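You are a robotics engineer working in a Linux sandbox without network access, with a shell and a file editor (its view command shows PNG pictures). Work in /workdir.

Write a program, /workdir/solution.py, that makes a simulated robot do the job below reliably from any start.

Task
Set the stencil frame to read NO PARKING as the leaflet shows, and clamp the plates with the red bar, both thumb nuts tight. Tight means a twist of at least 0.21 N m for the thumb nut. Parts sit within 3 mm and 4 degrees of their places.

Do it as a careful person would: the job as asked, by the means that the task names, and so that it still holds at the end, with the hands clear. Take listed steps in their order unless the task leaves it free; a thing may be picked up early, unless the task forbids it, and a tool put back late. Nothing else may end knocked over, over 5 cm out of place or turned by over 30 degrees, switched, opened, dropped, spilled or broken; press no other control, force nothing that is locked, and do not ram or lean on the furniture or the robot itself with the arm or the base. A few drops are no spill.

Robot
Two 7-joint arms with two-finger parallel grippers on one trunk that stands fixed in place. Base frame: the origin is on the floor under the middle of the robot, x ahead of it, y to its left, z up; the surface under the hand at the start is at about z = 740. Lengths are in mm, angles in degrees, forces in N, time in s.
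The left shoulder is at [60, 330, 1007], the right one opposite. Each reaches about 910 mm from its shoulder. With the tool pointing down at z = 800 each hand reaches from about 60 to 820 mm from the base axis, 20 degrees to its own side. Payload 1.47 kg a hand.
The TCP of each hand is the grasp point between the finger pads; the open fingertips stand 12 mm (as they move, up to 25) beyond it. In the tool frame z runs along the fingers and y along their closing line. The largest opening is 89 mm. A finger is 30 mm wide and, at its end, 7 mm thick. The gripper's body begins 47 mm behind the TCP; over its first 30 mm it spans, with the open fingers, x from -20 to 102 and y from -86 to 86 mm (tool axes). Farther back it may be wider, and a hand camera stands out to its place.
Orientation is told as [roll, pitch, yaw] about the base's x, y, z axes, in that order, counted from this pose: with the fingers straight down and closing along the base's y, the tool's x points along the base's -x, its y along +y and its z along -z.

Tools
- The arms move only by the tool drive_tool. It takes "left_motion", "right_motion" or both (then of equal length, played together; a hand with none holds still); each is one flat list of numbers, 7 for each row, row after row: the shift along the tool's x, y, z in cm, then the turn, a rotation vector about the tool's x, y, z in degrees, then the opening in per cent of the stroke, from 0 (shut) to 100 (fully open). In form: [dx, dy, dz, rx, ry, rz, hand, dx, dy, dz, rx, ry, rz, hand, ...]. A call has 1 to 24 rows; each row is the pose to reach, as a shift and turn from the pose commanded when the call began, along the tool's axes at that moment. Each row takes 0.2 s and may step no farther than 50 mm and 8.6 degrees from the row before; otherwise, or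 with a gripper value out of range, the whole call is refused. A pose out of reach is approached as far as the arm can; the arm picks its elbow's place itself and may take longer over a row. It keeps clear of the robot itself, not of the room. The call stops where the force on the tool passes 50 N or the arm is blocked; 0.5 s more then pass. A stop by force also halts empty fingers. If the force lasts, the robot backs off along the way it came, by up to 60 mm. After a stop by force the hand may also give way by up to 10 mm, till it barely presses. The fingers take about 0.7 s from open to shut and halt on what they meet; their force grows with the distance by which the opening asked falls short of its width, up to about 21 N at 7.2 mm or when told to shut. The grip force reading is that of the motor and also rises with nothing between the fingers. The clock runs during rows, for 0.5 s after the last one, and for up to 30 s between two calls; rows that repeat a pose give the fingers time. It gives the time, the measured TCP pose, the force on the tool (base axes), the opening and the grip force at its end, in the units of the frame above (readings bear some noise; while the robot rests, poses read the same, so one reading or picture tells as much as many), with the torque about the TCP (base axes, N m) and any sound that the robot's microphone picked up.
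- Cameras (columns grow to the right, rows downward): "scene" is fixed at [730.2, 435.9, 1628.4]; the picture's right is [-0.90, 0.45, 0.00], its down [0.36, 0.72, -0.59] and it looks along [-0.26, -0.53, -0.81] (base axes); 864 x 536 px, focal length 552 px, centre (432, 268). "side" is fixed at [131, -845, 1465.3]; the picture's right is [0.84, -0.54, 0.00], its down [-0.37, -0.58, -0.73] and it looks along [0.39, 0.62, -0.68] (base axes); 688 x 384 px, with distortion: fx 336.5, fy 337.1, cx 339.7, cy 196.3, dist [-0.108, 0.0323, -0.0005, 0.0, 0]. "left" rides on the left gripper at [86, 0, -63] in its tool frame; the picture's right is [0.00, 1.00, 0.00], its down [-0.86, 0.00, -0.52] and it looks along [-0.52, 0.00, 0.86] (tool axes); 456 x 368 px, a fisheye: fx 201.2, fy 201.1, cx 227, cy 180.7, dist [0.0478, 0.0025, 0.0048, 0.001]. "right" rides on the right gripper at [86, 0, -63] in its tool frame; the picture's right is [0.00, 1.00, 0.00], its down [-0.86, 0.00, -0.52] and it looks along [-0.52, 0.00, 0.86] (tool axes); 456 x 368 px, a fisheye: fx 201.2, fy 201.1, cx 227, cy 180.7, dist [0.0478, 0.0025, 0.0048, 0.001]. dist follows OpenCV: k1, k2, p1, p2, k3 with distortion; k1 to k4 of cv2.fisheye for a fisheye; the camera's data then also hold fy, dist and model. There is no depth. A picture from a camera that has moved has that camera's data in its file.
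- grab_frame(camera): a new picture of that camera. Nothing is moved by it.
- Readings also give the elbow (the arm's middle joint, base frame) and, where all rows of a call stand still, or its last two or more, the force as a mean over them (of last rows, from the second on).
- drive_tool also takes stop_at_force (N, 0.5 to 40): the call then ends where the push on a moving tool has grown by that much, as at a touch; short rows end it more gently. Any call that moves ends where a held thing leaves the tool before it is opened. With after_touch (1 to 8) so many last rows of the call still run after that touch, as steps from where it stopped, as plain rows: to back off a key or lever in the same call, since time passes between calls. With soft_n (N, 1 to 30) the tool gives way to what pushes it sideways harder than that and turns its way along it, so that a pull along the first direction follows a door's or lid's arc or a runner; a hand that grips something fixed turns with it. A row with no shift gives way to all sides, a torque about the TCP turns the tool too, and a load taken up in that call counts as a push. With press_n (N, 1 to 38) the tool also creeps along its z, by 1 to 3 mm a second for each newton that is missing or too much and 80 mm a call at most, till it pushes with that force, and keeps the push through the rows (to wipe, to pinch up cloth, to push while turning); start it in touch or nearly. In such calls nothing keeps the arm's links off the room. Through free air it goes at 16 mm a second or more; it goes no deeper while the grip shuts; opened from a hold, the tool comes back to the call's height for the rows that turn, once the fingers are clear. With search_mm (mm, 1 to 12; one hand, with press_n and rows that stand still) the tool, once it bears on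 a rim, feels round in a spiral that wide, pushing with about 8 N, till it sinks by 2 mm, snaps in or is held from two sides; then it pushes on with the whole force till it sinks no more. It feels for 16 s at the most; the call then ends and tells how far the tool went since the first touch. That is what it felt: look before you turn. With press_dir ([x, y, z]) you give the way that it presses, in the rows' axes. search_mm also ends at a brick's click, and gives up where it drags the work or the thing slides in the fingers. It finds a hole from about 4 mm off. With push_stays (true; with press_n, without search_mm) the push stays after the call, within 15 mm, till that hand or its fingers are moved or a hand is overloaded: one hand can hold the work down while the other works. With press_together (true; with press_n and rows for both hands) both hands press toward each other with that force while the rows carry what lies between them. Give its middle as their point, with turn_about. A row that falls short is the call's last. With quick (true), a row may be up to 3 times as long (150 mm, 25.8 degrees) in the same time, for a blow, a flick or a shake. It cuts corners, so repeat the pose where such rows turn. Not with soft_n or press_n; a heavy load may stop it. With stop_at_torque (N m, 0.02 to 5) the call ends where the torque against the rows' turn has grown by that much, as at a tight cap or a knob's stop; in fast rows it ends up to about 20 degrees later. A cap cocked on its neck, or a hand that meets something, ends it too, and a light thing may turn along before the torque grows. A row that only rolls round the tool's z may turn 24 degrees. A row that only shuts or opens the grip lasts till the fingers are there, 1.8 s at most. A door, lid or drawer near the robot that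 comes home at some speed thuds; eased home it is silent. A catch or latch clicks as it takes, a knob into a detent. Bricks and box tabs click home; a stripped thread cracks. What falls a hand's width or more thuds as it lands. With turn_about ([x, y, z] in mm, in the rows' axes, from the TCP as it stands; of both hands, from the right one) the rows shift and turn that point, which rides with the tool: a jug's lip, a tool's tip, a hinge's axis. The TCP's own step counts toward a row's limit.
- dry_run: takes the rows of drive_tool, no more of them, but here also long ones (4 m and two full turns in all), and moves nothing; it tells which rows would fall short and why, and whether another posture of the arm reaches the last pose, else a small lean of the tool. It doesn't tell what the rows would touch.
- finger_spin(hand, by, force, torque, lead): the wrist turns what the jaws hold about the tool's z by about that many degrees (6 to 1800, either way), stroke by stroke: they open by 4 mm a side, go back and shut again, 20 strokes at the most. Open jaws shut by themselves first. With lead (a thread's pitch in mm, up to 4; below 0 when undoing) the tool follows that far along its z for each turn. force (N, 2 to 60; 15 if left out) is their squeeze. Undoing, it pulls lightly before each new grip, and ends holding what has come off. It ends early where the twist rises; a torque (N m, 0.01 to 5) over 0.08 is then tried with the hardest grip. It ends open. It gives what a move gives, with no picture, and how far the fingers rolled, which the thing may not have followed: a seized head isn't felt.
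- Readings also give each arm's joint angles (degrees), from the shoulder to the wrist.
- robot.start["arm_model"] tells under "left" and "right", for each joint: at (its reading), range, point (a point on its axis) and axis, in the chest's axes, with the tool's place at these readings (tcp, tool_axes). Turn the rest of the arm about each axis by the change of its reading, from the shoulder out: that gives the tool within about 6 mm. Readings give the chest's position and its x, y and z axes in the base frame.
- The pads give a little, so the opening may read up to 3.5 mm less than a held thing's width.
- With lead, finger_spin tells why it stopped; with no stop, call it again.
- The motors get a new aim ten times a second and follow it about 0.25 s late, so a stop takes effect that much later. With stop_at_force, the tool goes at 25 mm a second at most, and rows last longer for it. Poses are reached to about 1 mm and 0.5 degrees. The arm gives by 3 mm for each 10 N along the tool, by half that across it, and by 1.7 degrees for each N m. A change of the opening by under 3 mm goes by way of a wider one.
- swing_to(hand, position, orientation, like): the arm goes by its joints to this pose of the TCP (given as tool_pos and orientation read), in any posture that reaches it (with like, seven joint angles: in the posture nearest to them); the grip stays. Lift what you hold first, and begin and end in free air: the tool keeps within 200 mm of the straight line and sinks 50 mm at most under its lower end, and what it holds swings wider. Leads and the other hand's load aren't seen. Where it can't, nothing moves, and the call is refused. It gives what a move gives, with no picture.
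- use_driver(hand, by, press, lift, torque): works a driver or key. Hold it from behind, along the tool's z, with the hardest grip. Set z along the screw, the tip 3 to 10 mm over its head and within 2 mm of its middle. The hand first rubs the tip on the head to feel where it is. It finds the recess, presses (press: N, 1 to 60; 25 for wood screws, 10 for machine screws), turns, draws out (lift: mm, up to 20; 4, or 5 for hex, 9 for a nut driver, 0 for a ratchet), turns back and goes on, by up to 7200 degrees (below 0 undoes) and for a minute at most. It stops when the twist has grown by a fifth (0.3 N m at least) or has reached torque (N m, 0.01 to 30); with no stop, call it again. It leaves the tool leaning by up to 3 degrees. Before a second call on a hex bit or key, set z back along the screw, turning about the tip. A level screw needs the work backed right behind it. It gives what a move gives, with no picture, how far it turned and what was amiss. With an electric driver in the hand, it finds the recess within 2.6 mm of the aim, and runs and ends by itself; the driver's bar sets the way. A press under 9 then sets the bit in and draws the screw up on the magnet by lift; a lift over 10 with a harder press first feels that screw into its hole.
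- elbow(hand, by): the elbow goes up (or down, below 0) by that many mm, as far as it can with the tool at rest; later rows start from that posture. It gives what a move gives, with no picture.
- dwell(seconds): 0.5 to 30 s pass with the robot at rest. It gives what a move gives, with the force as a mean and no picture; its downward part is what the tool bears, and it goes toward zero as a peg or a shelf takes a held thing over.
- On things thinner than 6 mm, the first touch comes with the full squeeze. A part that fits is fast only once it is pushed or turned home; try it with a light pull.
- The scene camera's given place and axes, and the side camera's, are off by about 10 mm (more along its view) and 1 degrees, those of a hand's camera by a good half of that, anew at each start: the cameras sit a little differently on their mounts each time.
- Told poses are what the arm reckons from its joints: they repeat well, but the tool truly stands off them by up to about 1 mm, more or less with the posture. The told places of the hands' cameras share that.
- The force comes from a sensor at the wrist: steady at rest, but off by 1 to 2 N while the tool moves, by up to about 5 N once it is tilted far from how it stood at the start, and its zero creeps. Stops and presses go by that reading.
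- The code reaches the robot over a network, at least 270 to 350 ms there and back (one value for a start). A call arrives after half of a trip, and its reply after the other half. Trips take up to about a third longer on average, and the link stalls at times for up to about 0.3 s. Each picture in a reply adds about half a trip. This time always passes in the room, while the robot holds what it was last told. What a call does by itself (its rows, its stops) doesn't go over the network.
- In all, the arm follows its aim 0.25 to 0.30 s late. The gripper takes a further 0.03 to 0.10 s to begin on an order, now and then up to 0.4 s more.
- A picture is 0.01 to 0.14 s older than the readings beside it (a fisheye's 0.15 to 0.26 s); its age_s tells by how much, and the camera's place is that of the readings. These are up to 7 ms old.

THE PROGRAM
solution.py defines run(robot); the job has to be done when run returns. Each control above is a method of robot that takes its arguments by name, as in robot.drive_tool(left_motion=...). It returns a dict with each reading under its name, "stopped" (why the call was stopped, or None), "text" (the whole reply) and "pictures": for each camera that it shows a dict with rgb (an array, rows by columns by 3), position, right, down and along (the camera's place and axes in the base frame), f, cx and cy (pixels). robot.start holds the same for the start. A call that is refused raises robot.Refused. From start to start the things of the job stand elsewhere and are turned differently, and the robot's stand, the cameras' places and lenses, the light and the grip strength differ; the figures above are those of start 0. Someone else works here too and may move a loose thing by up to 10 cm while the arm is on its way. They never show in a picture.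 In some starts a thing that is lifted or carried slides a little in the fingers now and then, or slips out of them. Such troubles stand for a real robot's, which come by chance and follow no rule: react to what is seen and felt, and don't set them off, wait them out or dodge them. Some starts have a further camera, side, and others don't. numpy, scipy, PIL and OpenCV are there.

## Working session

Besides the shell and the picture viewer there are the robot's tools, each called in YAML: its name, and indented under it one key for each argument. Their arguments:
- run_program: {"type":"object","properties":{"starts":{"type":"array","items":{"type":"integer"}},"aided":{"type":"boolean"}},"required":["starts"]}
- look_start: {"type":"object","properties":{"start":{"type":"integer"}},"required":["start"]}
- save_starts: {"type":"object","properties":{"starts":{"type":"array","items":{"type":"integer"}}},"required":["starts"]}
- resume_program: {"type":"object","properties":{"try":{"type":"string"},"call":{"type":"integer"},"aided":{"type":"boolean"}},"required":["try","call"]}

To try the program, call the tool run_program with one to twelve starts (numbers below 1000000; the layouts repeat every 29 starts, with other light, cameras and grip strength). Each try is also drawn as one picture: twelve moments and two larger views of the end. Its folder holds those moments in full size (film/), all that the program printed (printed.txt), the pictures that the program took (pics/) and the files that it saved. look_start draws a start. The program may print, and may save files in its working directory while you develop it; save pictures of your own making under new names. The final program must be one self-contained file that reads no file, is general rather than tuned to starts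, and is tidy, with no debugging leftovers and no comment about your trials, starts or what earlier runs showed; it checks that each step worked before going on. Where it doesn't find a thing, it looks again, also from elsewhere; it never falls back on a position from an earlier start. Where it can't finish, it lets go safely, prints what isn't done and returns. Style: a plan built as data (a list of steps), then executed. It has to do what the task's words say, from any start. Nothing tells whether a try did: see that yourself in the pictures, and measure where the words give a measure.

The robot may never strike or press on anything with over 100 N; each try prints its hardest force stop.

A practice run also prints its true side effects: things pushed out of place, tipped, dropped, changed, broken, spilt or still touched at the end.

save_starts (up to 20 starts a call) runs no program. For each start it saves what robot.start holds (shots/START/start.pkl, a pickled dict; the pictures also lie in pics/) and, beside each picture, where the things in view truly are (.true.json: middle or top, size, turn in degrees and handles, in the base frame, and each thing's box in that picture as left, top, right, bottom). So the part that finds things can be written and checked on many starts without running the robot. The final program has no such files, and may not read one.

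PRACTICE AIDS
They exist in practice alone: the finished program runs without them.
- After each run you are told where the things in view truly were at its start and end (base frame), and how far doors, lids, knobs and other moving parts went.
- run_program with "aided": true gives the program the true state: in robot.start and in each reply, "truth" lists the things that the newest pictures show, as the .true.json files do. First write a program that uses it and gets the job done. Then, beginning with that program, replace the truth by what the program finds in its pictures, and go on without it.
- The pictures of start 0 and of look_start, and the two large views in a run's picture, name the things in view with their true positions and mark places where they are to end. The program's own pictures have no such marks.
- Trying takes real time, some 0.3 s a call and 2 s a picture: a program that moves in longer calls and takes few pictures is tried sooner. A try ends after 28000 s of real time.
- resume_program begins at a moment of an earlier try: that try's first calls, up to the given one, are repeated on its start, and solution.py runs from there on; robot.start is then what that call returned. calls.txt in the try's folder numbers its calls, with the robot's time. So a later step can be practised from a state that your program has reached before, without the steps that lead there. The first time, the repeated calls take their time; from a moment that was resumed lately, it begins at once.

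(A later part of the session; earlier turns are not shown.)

```bash
cd /workdir && ls . dev src && cat src/c_job.py
```

```text
.:
dev
pics
runs
shots
solution.py
src
start0
v

dev:
base.py
cam.py
e1.py
e2.py
ed.py
lg.sh
lv.py
m2.py
meas.py
mk.sh
prog.py
reach.py
t1.py
t2.py
t3.py
t4.py
t5.py
t6.py
t7.py
truth.py
wrap.py
x1.py
zoom.py

src:
a_see.py
b_move.py
c_job.py


# ----------------------------------------------------------------------------------------- the job

HOVER = 45.0
TRIES = 6
BAR_SEAT = pose((0, STUD_Y, POCKET_FLOOR + SHEET))
SEATED = (2.5, 2.5, 4.0, 2.2, 4.0, 2.5)  # how far a fitted part may seem off, along and about x, y and z

# Places to look from: ahead of the frame, to the arm's own side of it, height, winding of the wrist.
NEAR_LOOKOUTS = [(20, 270, 260, 35), (10, 70, 190, 80), (-10, 240, 140, 180), (10, 380, 190, 270)]
FAR_LOOKOUTS = [(130, 420, 200, 35), (30, 60, 200, 35), (0, 430, 200, 270), (-60, 300, 200, 180)]


@dataclass
class Grasp:
    hold: np.ndarray  # the tool's pose in the part's axes
    opening: float
    lean: float
    slack: tuple  # how far the part may slide in the fingers
    direct: bool  # whether the part can be fitted in this grasp, not only fetched


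def grasp_at(point, yaw, lean, opening, slack, direct=True):
    """A grasp with the lowest corners of the fingertips level with this point of the part."""
    tips = pose(np.add(point, (0, 0, 13 * abs(np.sin(np.radians(lean))))), (0, 0, yaw))
    hold = tips @ pose(turn=(0, lean, 0)) @ DOWN @ pose((0, 0, -fingertip(0)))
    return Grasp(hold, opening, abs(lean), slack, direct)


LEANS = range(-25, 26, 5)
GRASPS = {
    PLATE: [grasp_at((0, TAB_Y, 8), yaw, lean, 22, (5, 0.5, 5, 0.5, 8, 0.3)) for yaw in (0, 180) for lean in LEANS]
    + [grasp_at((0, TAB_Y, 4), yaw, lean, 52, (0.5, 5, 5, 8, 0.5, 3), False) for yaw in (90, 270) for lean in LEANS],
    NUT: [grasp_at((0, 0, 5), yaw, lean, 42, (3, 3, 0.3, 1, 1, 0.1), not lean)
          for yaw in range(0, 360, 15) for lean in (0, -20, 20)],
}
BAR_GRASPS = {side: [grasp_at((-side * x, 0, 7), 90 - side * 90, lean, 34, (10, 3, 1, 1, 0.3, 1))
                     for x in range(125, 246, 15) for lean in range(-20, 21, 10)] for side in (-1, 1)}


def rightwards(bar):
    """Of the two poses that describe how the bar lies, the one whose x points to the robot's right."""
    return bar if bar[1, 0] < 0 else bar @ pose(turn=(0, 0, 180))


def spanning(left, right):
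    """The pose of the bar with its holes at these points."""
    along = unit(right - left)
    across = unit(np.cross((0, 0, 1), along))
    result = pose((left + right) / 2)
    result[:3, :3] = np.c_[along, across, np.cross(along, across)]
    return result


class Job:
    def __init__(self, robot):
        self.hands = Hands(robot)
        self.arms = self.hands.arms
        self.frame = None
        self.leaflet = None
        self.loose = []
        self.fitted = {}

    # ---- what stands where

    def screens(self, *but):
        """The (pose, boxes) pairs of all that may hide a part or stand in a finger's way."""
        parts = [part for part in [*self.loose, *self.fitted.values()] if part not in but]
        return [(part.pose, part.shape.boxes) for part in parts]

    def fixed_screens(self):
        fitted = [(part.pose, part.shape.boxes) for part in self.fitted.values()]
        return [(self.leaflet, LEAFLET.boxes), (self.frame, FRAME.screens), *fitted]

    def tall_things(self, arm):
        things = [(other.pose, [((-60, 105), (-75, 75), (-330, 25))]) for other in self.arms if other is not arm]
        if self.leaflet is not None:
            things.append((self.leaflet, [((-215, 215), (0, 300), (-175, 0))]))
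        return things

    def lookout(self, arm, ahead, aside, height, winding):
        x, y, _ = self.frame[:3, 3]
        return arm.upright((max(x, 410) + ahead, y + arm.side * aside, TABLE + height), winding)

    def park(self, arm):
        place = arm.upright((390, self.frame[1, 3] / 2 + arm.side * 500, TABLE + 170), 120)
        if apart(arm.pose, place) > 10:
            self.hands.travel(arm, place, self.tall_things(arm))

    def make_room(self, arm):
        for other in self.arms:
            if other is not arm:
                self.park(other)

    def go(self, arm, target, load=()):
        self.make_room(arm)
        self.hands.travel(arm, target, self.tall_things(arm), load)

    def notice(self, views, near=None):
        """Enter the loose parts that these views show."""
        screens = self.fixed_screens()
        found = find_plates(views, screens, near) + find_nuts(views, screens, near)
        if "bar" not in self.fitted and not any(part.name == "bar" for part in self.loose):
            found += find_bar(views, screens)
        for part in found:
            def same(other):
                return other.shape is part.shape and apart(other.pose, part.pose) < 20
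            if not any(map(same, self.fitted.values())):
                self.loose = [other for other in self.loose if not same(other)] + [part]

    def seek(self, name):
        """The loose parts of this name; looks round if none is known."""
        lookouts = [(arm, place) for places in (FAR_LOOKOUTS, NEAR_LOOKOUTS) for arm in self.arms for place in places]
        views = []
        while not any(part.name == name for part in self.loose):
            require(lookouts, "the part is nowhere to be seen")
            arm, place = lookouts.pop(0)
            arm.grip = FULL_OPENING
            self.go(arm, self.lookout(arm, *place))
            views.append(self.hands.look(arm))
            self.notice(views)
        return [part for part in self.loose if part.name == name]

    def look_round(self, arm, near):
        """Look from higher up at a place where a part has gone missing."""
        azimuth, distance = arm.stance(near @ DOWN)[:2]
        winding = np.clip(arm.stance(arm.pose)[3], 35, 325)
        places = [arm.pose_at(azimuth, reach, TABLE + 170, winding) for reach in np.arange(np.clip(distance, 300, 640), 280, -20)]
        arm.grip = FULL_OPENING
        free = [place for place in places if clearance(place, hand_balls(arm.grip), self.tall_things(arm)) > 20]
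        self.go(arm, free[0] if free else places[-1])
        self.notice([self.hands.look(arm)], near)

    def frame_in(self, view, screens):
        """The frame's pose as this view shows it."""
        found = fit(FRAME, self.frame, [view], (3, 3, 0.7, 0.15, 0.15, 0.5), 4, screens)
        if found.support < 0.5:
            filled = [index for index in range(len(TEXT)) if index in self.fitted]
            found = find_frame(view, LYING, self.frame, filled, screens)
            require(found.support > 0.5, "the frame is not where it was")
            for part in self.fitted.values():
                part.pose = found.pose @ inv(self.frame) @ part.pose
            self.frame = found.pose
        return found.pose

    # ---- picking and carrying

    def awkwardness(self, arm, grasp, where, obstacles):
        """How badly the hand stands when it holds a part at this pose; infinite if it cannot."""
        tool, balls = where @ grasp.hold, hand_balls(grasp.opening)
        if not (arm.reaches(tool) and arm.reaches(raised(tool, HOVER))):
            return np.inf
        room = clearance(tool, balls, self.tall_things(arm)[1:])
        if room < 8:
            return np.inf
        stretch, winding = arm.stretch(tool), arm.stance(tool)[3]
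        excesses = [0.3 * (stretch - 600), 0.2 * (190 - stretch), 0.2 * (abs(winding - 180) - 120), 0.5 * (30 - room),
                    8 * (5 - clearance(tool, balls, obstacles)), 0.03 * arm.side * (self.frame[1, 3] - tool[1, 3])]
        return 0.4 * grasp.lean + sum(max(0.0, excess) for excess in excesses)

    def best_way(self, part, start, goal, direct=True):
        """The easiest way to bring a part from one pose to another: cost, arm, grasp and last pose."""
        obstacles = self.screens(part) + [(self.frame, FRAME.boxes)]
        ways = [(np.inf, None, None, goal)]
        for arm, grasp in product(self.arms, GRASPS[part.shape]):
            cost = self.awkwardness(arm, grasp, start, obstacles) if grasp.direct or not direct else np.inf
            if cost < np.inf:
                end = goal
                if part.shape is NUT:
                    end = pose(goal[:3, 3], (0, 0, yaw_of(arm.upright(goal[:3, 3], 180)) - yaw_of(grasp.hold)))
                cost += self.awkwardness(arm, grasp, end, [] if direct else obstacles)
                windings = [arm.stance(tool)[3] for tool in (arm.pose, start @ grasp.hold, end @ grasp.hold)]
                ways.append((cost + 0.01 * np.abs(np.diff(windings)).sum(), arm, grasp, end))
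        return min(ways, key=lambda way: way[0])

    def best_stopover(self, part, goal):
        """The easiest way to a free spot on the table from which the part can be taken on to its goal."""
        obstacles = self.screens(part) + [(self.frame, FRAME.boxes)] + self.tall_things(self.arms[0])[1:]
        footprint = np.array([(0, 0, 0, norm(corners(part.shape.boxes)[:, :2], axis=1).max())])
        spots = [self.frame[:2, 3] + step for step in product(range(-120, 241, 30), range(-450, 451, 30))]
        spots = [spot for spot in spots if clearance(on_table(*spot, 0), footprint, obstacles) > 20]
        ways = [(np.inf, None, None, goal)]
        for spot in sorted(spots, key=lambda spot: abs(norm(spot - part.pose[:2, 3]) - 200))[:12]:
            cost, arm, grasp, stop = self.best_way(part, part.pose, on_table(*spot, yaw_of(part.pose)), direct=False)
            ways.append((cost + self.best_way(part, stop, goal)[0], arm, grasp, stop))
        return min(ways, key=lambda way: way[0])

    def confirm(self, part, views):
        """Measure a loose part from close by; gives whether it is the same and about where it was."""
        screens, former = self.fixed_screens(), (part.name, part.pose)
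        if part.shape is PLATE:
            found = identify_plate(part.pose, views, screens)
        else:
            fitted = fit_loose(part.shape, part.pose, views, screens)
            found = Part(part.name, part.shape, fitted.pose) if fitted.support > 0.55 else None
        if found is None:
            self.loose.remove(part)
            self.look_round(views[0].arm, part.pose)
            return False
        part.name, part.pose = found.name, found.pose
        return part.name == former[0] and norm(offset(former[1], part.pose)) < 12

    def pick(self, arm, part, grasp):
        """Take a loose part and lift it; gives its pose in the tool's axes."""
        arm.grip = grasp.opening
        self.go(arm, raised(part.pose @ grasp.hold, HOVER))
        require(self.confirm(part, [self.hands.look(arm)]), "the part does not lie where it was seen")
        require(not self.hands.lower({arm: part.pose @ grasp.hold}, step=5), "the fingers met something")
        self.hands.set_grip([arm], 0)
        held = inv(arm.pose) @ part.pose
        held[1, 3] = inv(grasp.hold)[1, 3]
        self.hands.lift([arm], HOVER)
        return held

    def carry(self, arm, part, grasp, held, goal):
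        """Bring the held part over a pose; gives a view from there and how the part now sits."""
        try:
            self.go(arm, raised(goal, HOVER) @ inv(held), placed(held, corners(part.shape.boxes)))
        finally:
            part.pose = on_table(*(arm.pose @ held)[:2, 3], yaw_of(arm.pose @ held))
        view = self.hands.look(arm)
        found = best_of(fit(part.shape, view.tool @ held, [view], grasp.slack, span, self.screens(part))
                        for span in (3, 6, 12))
        require(found.support > 0.5, "the part is no longer in the fingers")
        return view, inv(view.tool) @ found.pose

    def let_go(self, arms, opening):
        self.hands.set_grip(arms, opening)
        self.hands.lift(arms, HOVER)

    def fetch(self, name, goal):
        """Pick a part up in a grasp that suits its goal, moving it closer first if there is none."""
        ways = [(self.best_way(part, part.pose, goal), part) for part in self.seek(name)]
        (cost, arm, grasp, end), part = min(ways, key=lambda entry: entry[0][0])
        if cost > 30:
            detour, helper, first_grasp, stop = self.best_stopover(part, goal)
            if detour + 15 < cost:
                _, held = self.carry(helper, part, first_grasp, self.pick(helper, part, first_grasp), stop)
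                self.hands.move({helper: raised(stop, 10) @ inv(held)})
                self.hands.lower({helper: raised(stop, -3) @ inv(held)})
                self.let_go([helper], first_grasp.opening)
                cost, arm, grasp, end = self.best_way(part, part.pose, goal)
        require(arm, "no hand can take the part where it lies")
        return arm, part, grasp, self.pick(arm, part, grasp), end

    def recover(self):
        """Set down whatever the hands hold, and raise them."""
        shut = [arm for arm in self.arms if arm.grip == 0]
        if shut:
            self.hands.lower({arm: raised(arm.pose, TABLE + fingertip(0) + 3 - arm.pose[2, 3]) for arm in shut})
            self.hands.set_grip(shut, max(arm.opening for arm in shut) + 14)
        for arm in self.arms:
            if arm.pose[2, 3] < TABLE + 85:
                self.hands.lift([arm], TABLE + 90 - arm.pose[2, 3])

    # ---- the steps

    def locate_frame(self):
        for x, y, winding in ((430, 300, 35), (430, 200, 90), (380, 420, 60)):
            fits = []
            for arm in self.arms:
                self.hands.swing(arm, arm.upright((x, arm.side * y, TABLE + 260), winding))
            for arm in self.arms:
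                fits.append(find_frame(self.hands.look(arm), UNCALIBRATED))
            if min(found.support for found in fits) > 0.5 and norm(offset(fits[0].pose, fits[1].pose)) < 45:
                middle = between(fits[0].pose, fits[1].pose, 0.5)
                self.frame = on_table(*middle[:2, 3], yaw_of(middle))
                return
        raise Trouble("the frame is nowhere to be seen")

    def survey(self):
        views, frames = [], []
        for arm in self.arms:
            sightings = []
            self.make_room(arm)
            for lookout in NEAR_LOOKOUTS:
                self.hands.swing(arm, self.lookout(arm, *lookout))
                views.append(self.hands.look(arm))
                guesses = [self.frame @ pose(shift) for shift in product(range(-20, 21, 10), (-12, 0, 12), [0])]
                found = best_of(fit(FRAME, guess, views[-1:], UNCALIBRATED, 8) for guess in guesses)
                if found.support > 0.55 and apart(found.pose, self.frame) < 35:
                    sightings.append((views[-1], found.pose))
            require(len(sightings) >= 3, "the frame shows too seldom")
            frames.append(calibrate(arm, sightings))
            self.frame = between(frames[0], frames[-1], 0.5)
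        leaflet = find_leaflet(views)
        require(leaflet.support > 0.4, "the leaflet is nowhere to be seen")
        self.leaflet = leaflet.pose
        self.notice(views)

    def set_plate(self, index):
        arm, plate, grasp, held, goal = self.fetch(TEXT[index], self.frame @ pocket(index))
        beside = [goal @ pose((shift, 0, 0)) for shift in (45, 30, 15) if held[0, 0] < 0]
        beside = [where for where in beside if arm.reaches(raised(where, HOVER) @ inv(held))]
        view, held = self.carry(arm, plate, grasp, held, [*beside, goal][0])
        goal = self.frame_in(view, self.screens(plate) + [(view.tool @ held, PLATE.boxes)]) @ pocket(index)
        plate.pose = goal
        self.hands.move({arm: raised(goal, 38) @ inv(held)})
        for nudge in (0, 1.4, -1.4, 0):
            seat = goal @ pose((nudge, 0, 0)) @ inv(held)
            self.hands.move({arm: raised(seat, 10)}, step=10)
            self.hands.lower({arm: raised(seat, -3)})
            if arm.pose[2, 3] < seat[2, 3] + 4.2:
                break
        self.let_go([arm], 14)

        found = fit_loose(PLATE, goal, [self.hands.look(arm)], self.fixed_screens(), 4)
        plate.pose = found.pose
        require(found.support > 0.6 and np.all(np.abs(offset(goal, found.pose)) < SEATED),
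                "the plate does not lie in its pocket")
        self.loose.remove(plate)
        self.fitted[index] = plate

    def lay_bar(self):
        """Both hands take the bar, each with its camera over one hole."""
        bar = self.seek("bar")[0]
        bar.pose, goal = rightwards(bar.pose), rightwards(self.frame @ BAR_SEAT)
        obstacles = self.screens(bar) + [(self.frame, FRAME.boxes)]
        grasps, views = {}, []
        for arm in self.arms:
            costs = [self.awkwardness(arm, grasp, bar.pose, obstacles) + self.awkwardness(arm, grasp, goal, [])
                     + 0.1 * abs(abs((grasp.hold @ CAMERA_MOUNT)[0, 3]) - STUD_X) for grasp in BAR_GRASPS[arm.side]]
            require(min(costs) < np.inf, "the bar is out of reach")
            grasps[arm] = BAR_GRASPS[arm.side][np.argmin(costs)]
        for arm in sorted(self.arms, key=lambda arm: arm.side * (arm.pose[1, 3] - self.frame[1, 3])):
            arm.grip = grasps[arm].opening
            self.hands.travel(arm, raised(bar.pose @ grasps[arm].hold, HOVER), self.tall_things(arm))
            views.append(self.hands.look(arm))
        require(self.confirm(bar, views), "the bar does not lie where it was seen")
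        require(not self.hands.lower({arm: bar.pose @ grasp.hold for arm, grasp in grasps.items()}, step=5),
                "the fingers met something")
        self.hands.set_grip(self.arms, 0)
        holds = {arm: inv(bar.pose) @ arm.pose for arm in self.arms}
        self.hands.lift(self.arms, HOVER)

        beside = rightwards(self.frame @ BAR_SEAT @ pose((0, -40, HOVER - 3)))
        way = paced(lambda share: between(raised(bar.pose, HOVER), beside, share), step=25, turn=2)
        self.hands.follow({arm: [where @ hold for where in way] for arm, hold in holds.items()})
        holes, studs = [], []
        for arm in self.arms:
            view = self.hands.look(arm)
            found = fit(BAR, view.tool @ inv(holds[arm]), [view], grasps[arm].slack)
            require(found.support > 0.5, "the bar is no longer in the fingers")
            frame = self.frame_in(view, self.screens(bar) + [(found.pose, BAR.boxes)])
            holes.append(placed(found.pose, (-arm.side * STUD_X, 0, 0)))
            studs.append(placed(rightwards(frame @ BAR_SEAT), (-arm.side * STUD_X, 0, 0)))
        goal = spanning(*studs)
        holds = {arm: inv(spanning(*holes)) @ arm.pose for arm in self.arms}
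        self.hands.move({arm: raised(goal, 42) @ hold for arm, hold in holds.items()}, step=15)
        self.hands.move({arm: raised(goal, 35) @ hold for arm, hold in holds.items()})
        self.hands.lower({arm: raised(goal, -3) @ hold for arm, hold in holds.items()}, force=8)
        self.let_go(self.arms, 32)
        views = [self.hands.look(arm) for arm in self.arms]
        found = fit_loose(BAR, goal, views, [], 4)
        bar.pose = found.pose
        self.loose.remove(bar)
        self.fitted["bar"] = bar

    def screw_on_nut(self, side):
        stud = pose((side * STUD_X, STUD_Y, STUD_TOP))
        arm, nut, grasp, held, goal = self.fetch("nut", self.frame @ stud)
        view, held = self.carry(arm, nut, grasp, held, raised(goal, -20))
        goal[:3, 3] = (self.frame_in(view, self.screens(nut) + [(view.tool @ held, NUT.boxes)]) @ stud)[:3, 3]
        self.hands.move({arm: raised(goal, 5) @ inv(held)}, step=10)
        self.hands.lower({arm: raised(goal, -6) @ inv(held)}, step=1)
        print("  nut bottom over stud", offset(goal, arm.pose @ held))
        self.hands.look(arm)
        for _ in range(6):
            reply = self.hands.call("finger_spin", hand=arm.name, by=1800, force=15, torque=0.3, lead=1.0)
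            arm.aim, arm.grip = arm.pose, arm.opening
            print("  nut bottom over stud", offset(goal, arm.pose @ held), {k: v for k, v in reply.items() if not k.startswith(("left", "right", "chest", "text", "truth"))})
            fit(NUT, goal, [self.hands.look(arm)], (.3, .3, 20, 1, 1, .1), 12)
            if "twist" in reply["text"].lower() and "no stop" not in reply["text"].lower():
                break
        self.let_go([arm], 42)
        self.hands.look(arm)
        self.loose.remove(nut)


PLAN = [
    ("find the frame", Job.locate_frame),
    ("find the parts", Job.survey),
    *((f"set plate {index + 1}, '{letter}'", Job.set_plate, index) for index, letter in enumerate(TEXT)),
    ("lay the bar over the studs", Job.lay_bar),
    ("screw on the first nut", Job.screw_on_nut, -1),
    ("screw on the second nut", Job.screw_on_nut, 1),
]


def carry_out(job, title, action, *arguments):
    """Try a step till it works; gives whether it did."""
    for _ in range(TRIES):
        try:
            action(job, *arguments)
            return True
        except Trouble as trouble:
            print(f"{title}: {trouble}")
        try:
            job.recover()
        except Trouble as trouble:
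            print(f"letting go: {trouble}")
    return False


def run(robot):
    job = Job(robot)
    for number, step in enumerate(PLAN):
        if not carry_out(job, *step):
            print("Not done:", "; ".join(title for title, *_ in PLAN[number:]))
            return
    print(f"The frame reads {TEXT} and is clamped.")
```

```bash
cd /workdir && cat src/b_move.py
```

```text
def calibrate(arm, sightings):
    """Set the arm's camera mount so that all (view, frame pose) pairs show one frame on the table."""
    marks = corners([((-50, 100, 190, 280), (-45, 45), (POCKET_FLOOR,))])
    marks[:, 0] *= np.sign(arm.side * sightings[0][1][1, 0])
    seen = [(view.tool, unit(placed(inv(view.camera) @ frame, marks))) for view, frame in sightings]

    def misses(values):
        mount, frame = CAMERA_MOUNT @ pose(values[:3], values[3:6]), on_table(*values[6:])
        gaps = [200 * (unit(placed(inv(tool @ mount) @ frame, marks)) - sights) for tool, sights in seen]
        return np.r_[np.ravel(gaps), values[:6] / (20, 20, 20, 2, 2, 2)]

    first = sightings[0][1]
    solved = least_squares(misses, np.r_[np.zeros(6), first[:2, 3], yaw_of(first)], loss="soft_l1")
    require(np.percentile(np.abs(solved.fun), 90) < 1.5, "the pictures of the frame disagree")
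    arm.mount = CAMERA_MOUNT @ pose(solved.x[:3], solved.x[3:6])
    return on_table(*solved.x[6:])


# ------------------------------------------------------------------------------------------ moving

DOWN = pose(turn=(0, 180, 0))
FULL_OPENING = 88.9
WRIST_BEHIND, WRIST_ASIDE = 246.7, 76.0
STRETCH_RANGE = (135.0, 638.0)
WINDING_RANGE = (25.0, 335.0)
ROWS_PER_CALL = 24
TOUCH = 4.0


class Trouble(Exception):
    """A step did not go as it should."""


def require(condition, complaint):
    if not condition:
        raise Trouble(complaint)


def hand_balls(opening):
    """The hand as balls (x, y, z, radius) in the tool's axes."""
    tip, half = fingertip(opening), opening / 2
    balls = [(84, 0, -68, 24), (50, 0, -90, 30), (0, 0, -140, 65), (0, 0, -WRIST_BEHIND, 70)]
    for side in (-1, 1):
        balls += [(x, side * (half + 3.5), tip - 3.5, 3.5) for x in (-11, -4, 4, 11)]
        balls += [(0, side * (half + 6), tip - 32, 16), (0, side * (half + 22), -38, 26), (0, side * 35, -88, 42)]
    return np.array(balls)


def clearance(where, balls, obstacles):
    """The least gap between balls that ride with a pose and the boxes of (pose, boxes) pairs."""
    gap = np.inf
    for origin, boxes in obstacles:
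        centres = placed(inv(origin) @ where, balls[:, :3])[:, None]
        low, high = np.moveaxis(np.array(boxes, float), 2, 0)
        gap = min(gap, np.min(norm(centres - np.clip(centres, low, high), axis=2) - balls[:, 3:]))
    return gap


def paced(curve, step=42.0, turn=7.6):
    """One pose for each row along curve(0) to curve(1), starting and ending gently."""
    shares = np.linspace(0, 1, 121)
    poses = [curve(share) for share in shares]
    steps = np.array([offset(a, b) for a, b in zip(poses, poses[1:])])
    effort = np.r_[0, np.cumsum(np.maximum(norm(steps[:, :3], axis=1) / step, norm(steps[:, 3:], axis=1) / turn))]
    speeds = np.r_[0.5, np.ones(int(effort[-1])), 0.5]
    return [curve(share) for share in np.interp(np.cumsum(speeds) / speeds.sum() * effort[-1], effort, shares)]


class Arm:
    """What is known of one arm, and what it can reach.

    A stance is a tool pose as: azimuth about the shoulder, distance from it, height, winding of the
    wrist, and lean as a rotation vector. Moves between stances keep the joints within their ranges."""

    def __init__(self, name, side, start):
        self.name, self.side = name, side
        self.shoulder = np.array(start["chest position"]) + np.array([60, side * 330, 0]) @ start["chest axes"]
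        self.mount = CAMERA_MOUNT
        self.read(start)
        self.aim, self.grip = self.pose, self.opening

    def read(self, reply):
        turn = Rotation.from_euler("xyz", reply[f"{self.name}_orientation"], degrees=True)
        self.pose = pose(reply[f"{self.name}_tool_pos"], turn.as_rotvec(degrees=True)) @ DOWN
        self.opening = reply[f"{self.name}_opening"]
        self.joints = reply[f"{self.name}_joint angles"]
        self.force = np.array(reply[f"{self.name}_wrist_force"])
        self.torque = np.array(reply[f"{self.name}_torque"])

    def rows(self, path):
        hand = min(100, 100 * self.grip / FULL_OPENING)
        return np.ravel([[*offset(self.aim, where) / (10, 10, 10, 1, 1, 1), hand] for where in path]).tolist()

    def reckon_aim(self, path, stopped):
        """Keep track of the commanded pose, drawing it to the measured one so that it cannot drift."""
        aims = path[-1:]
        if stopped:
            aims = [between(a, b, share) for a, b in zip([self.aim, *path], path) for share in np.linspace(0, 1, 21)]
        aim = min(aims, key=lambda where: norm(offset(where, self.pose)))
        self.aim = between(aim, self.pose, 0.15) if norm(offset(aim, self.pose)) < 4 else self.pose

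    def stance(self, where):
        x, y, _ = where[:3, 3] - self.shoulder
        azimuth = np.degrees(np.arctan2(y, x))
        yaw = np.degrees(np.arctan2(-where[0, 1], where[1, 1]))
        lean = offset(pose(turn=(0, 0, yaw)), where @ DOWN)[3:]
        return np.r_[azimuth, np.hypot(x, y), where[2, 3], self.side * (yaw - azimuth) % 360, lean]

    def pose_at(self, azimuth, distance, height, winding, *lean):
        x, y = self.shoulder[:2] + distance * pose(turn=(0, 0, azimuth))[:2, 0]
        return pose((x, y, height), (0, 0, azimuth + self.side * winding)) @ pose(turn=lean or (0, 0, 0)) @ DOWN

    def upright(self, place, winding):
        return self.pose_at(*self.stance(pose(place) @ DOWN)[:3], winding)

    def stretch(self, where):
        """How far the wrist stands from the shoulder with the tool at this pose."""
        x, y, z = placed(inv(where), self.shoulder)
        return np.hypot(z + WRIST_BEHIND, np.hypot(x, y) - WRIST_ASIDE)

    def reaches(self, where):
        return (STRETCH_RANGE[0] < self.stretch(where) < STRETCH_RANGE[1]
                and WINDING_RANGE[0] < self.stance(where)[3] < WINDING_RANGE[1])


class Hands:
    """The robot's two arms, and the calls that move them."""

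    def __init__(self, robot):
        self.robot = robot
        self.arms = [Arm("left", 1, robot.start), Arm("right", -1, robot.start)]

    def call(self, control, **arguments):
        try:
            reply = getattr(self.robot, control)(**arguments)
        except self.robot.Refused as refusal:
            raise Trouble(f"{control} was refused: {refusal}") from refusal
        for arm in self.arms:
            arm.read(reply)
        return reply

    def look(self, arm):
        return View(self.robot.grab_frame(camera=arm.name)["pictures"][arm.name], arm)

    def drive(self, paths, **options):
        """Lead each arm through its list of poses, all in step; gives why they stopped, if they did."""
        for first in range(0, max(map(len, paths.values())), ROWS_PER_CALL):
            legs = {arm: path[first:first + ROWS_PER_CALL] for arm, path in paths.items()}
            motions = {f"{arm.name}_motion": arm.rows(leg) for arm, leg in legs.items()}
            stopped = self.call("drive_tool", **motions, **options)["stopped"]
            for arm, leg in legs.items():
                arm.reckon_aim(leg, stopped)
            if stopped:
                return stopped
        return None

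    def follow(self, paths):
        """Drive through free air, and check that the arms arrive."""
        stopped = self.drive(paths)
        require(not stopped, f"the move was stopped: {stopped}")
        for arm, path in paths.items():
            require(norm(offset(arm.pose, path[-1])) < 6, f"the {arm.name} arm fell short")

    def move(self, targets, step=25.0):
        """Go straight to nearby poses."""
        starts = {arm: arm.aim for arm in targets}
        ways = np.array([offset(starts[arm], target) for arm, target in targets.items()])
        count = 1 + int(max(norm(ways[:, :3], axis=1).max() / step, norm(ways[:, 3:], axis=1).max() / 6))
        shares = np.arange(1, count + 1) / count
        self.follow({arm: [between(starts[arm], target, share) for share in shares] for arm, target in targets.items()})

    def lift(self, arms, height):
        self.move({arm: raised(arm.aim, height) for arm in arms}, step=16.0)

    def lower(self, targets, step=2.0, force=TOUCH):
        """Sink plumb onto the targets, slowly; gives whether something was touched on the way."""
        drop = max(arm.pose[2, 3] - target[2, 3] for arm, target in targets.items())
        heights = np.linspace(drop, 0, int(np.clip(drop / step + 2, 2, ROWS_PER_CALL)))
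        stopped = self.drive({arm: [raised(target, height) for height in heights] for arm, target in targets.items()},
                             stop_at_force=force)
        return bool(stopped)

    def set_grip(self, arms, opening):
        for arm in arms:
            arm.grip = opening
        self.drive({arm: [arm.aim] * 2 for arm in arms})

    def swing(self, arm, target):
        """Go by the joints, ending with the elbow up."""
        azimuth, _, _, winding = arm.stance(target)[:4]
        turn = Rotation.from_matrix((target @ DOWN)[:3, :3]).as_euler("xyz", degrees=True)
        reply = self.call("swing_to", hand=arm.name, position=target[:3, 3].tolist(), orientation=turn.tolist(),
                          like=[float(-arm.side * azimuth), 0, 0, 130, 0, 50, float(winding - 180)])
        arm.reckon_aim([target], reply["stopped"])
        require(not reply["stopped"], f"the swing was stopped: {reply['stopped']}")

    def travel(self, arm, target, obstacles, load=()):
        """Go to a far pose, drawing the hand in on the way as far as the obstacles need."""
        balls = np.vstack([hand_balls(arm.grip), *([*point, 0] for point in load)])
        if abs(arm.joints[2]) > 40:
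            azimuth, _, height, winding, *lean = arm.stance(arm.pose)
            clear = arm.pose_at(azimuth, 380, max(height, TABLE + 170), np.clip(winding, *WINDING_RANGE), *lean)
            self.drive({arm: self.route(arm, clear, balls, obstacles)})
            self.swing(arm, clear)
        self.follow({arm: self.route(arm, target, balls, obstacles)})

    @staticmethod
    def route(arm, target, balls, obstacles):
        start, end = arm.stance(arm.aim), arm.stance(target)
        start[3] += 360 * np.round((arm.joints[6] + 180 - start[3]) / 360)
        margin = min(25, *(clearance(where, balls, obstacles) - 3 for where in (arm.pose, target)))
        for rise, limit in product((0, 100, 250), (900, 600, 520, 440, 360, 290)):
            knots = np.array([start, start, end, end])
            knots[1:3, 1] = np.minimum(knots[1:3, 1], limit)
            knots[1:3, 2] += rise
            path = paced(lambda share: arm.pose_at(*(np.interp(3 * share, range(4), column) for column in knots.T)))
            if all(clearance(where, balls, obstacles) > margin and arm.stretch(where) < STRETCH_RANGE[1] + 4
                   for where in path):
                return path
        raise Trouble(f"there is no free way for the {arm.name} hand")
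```

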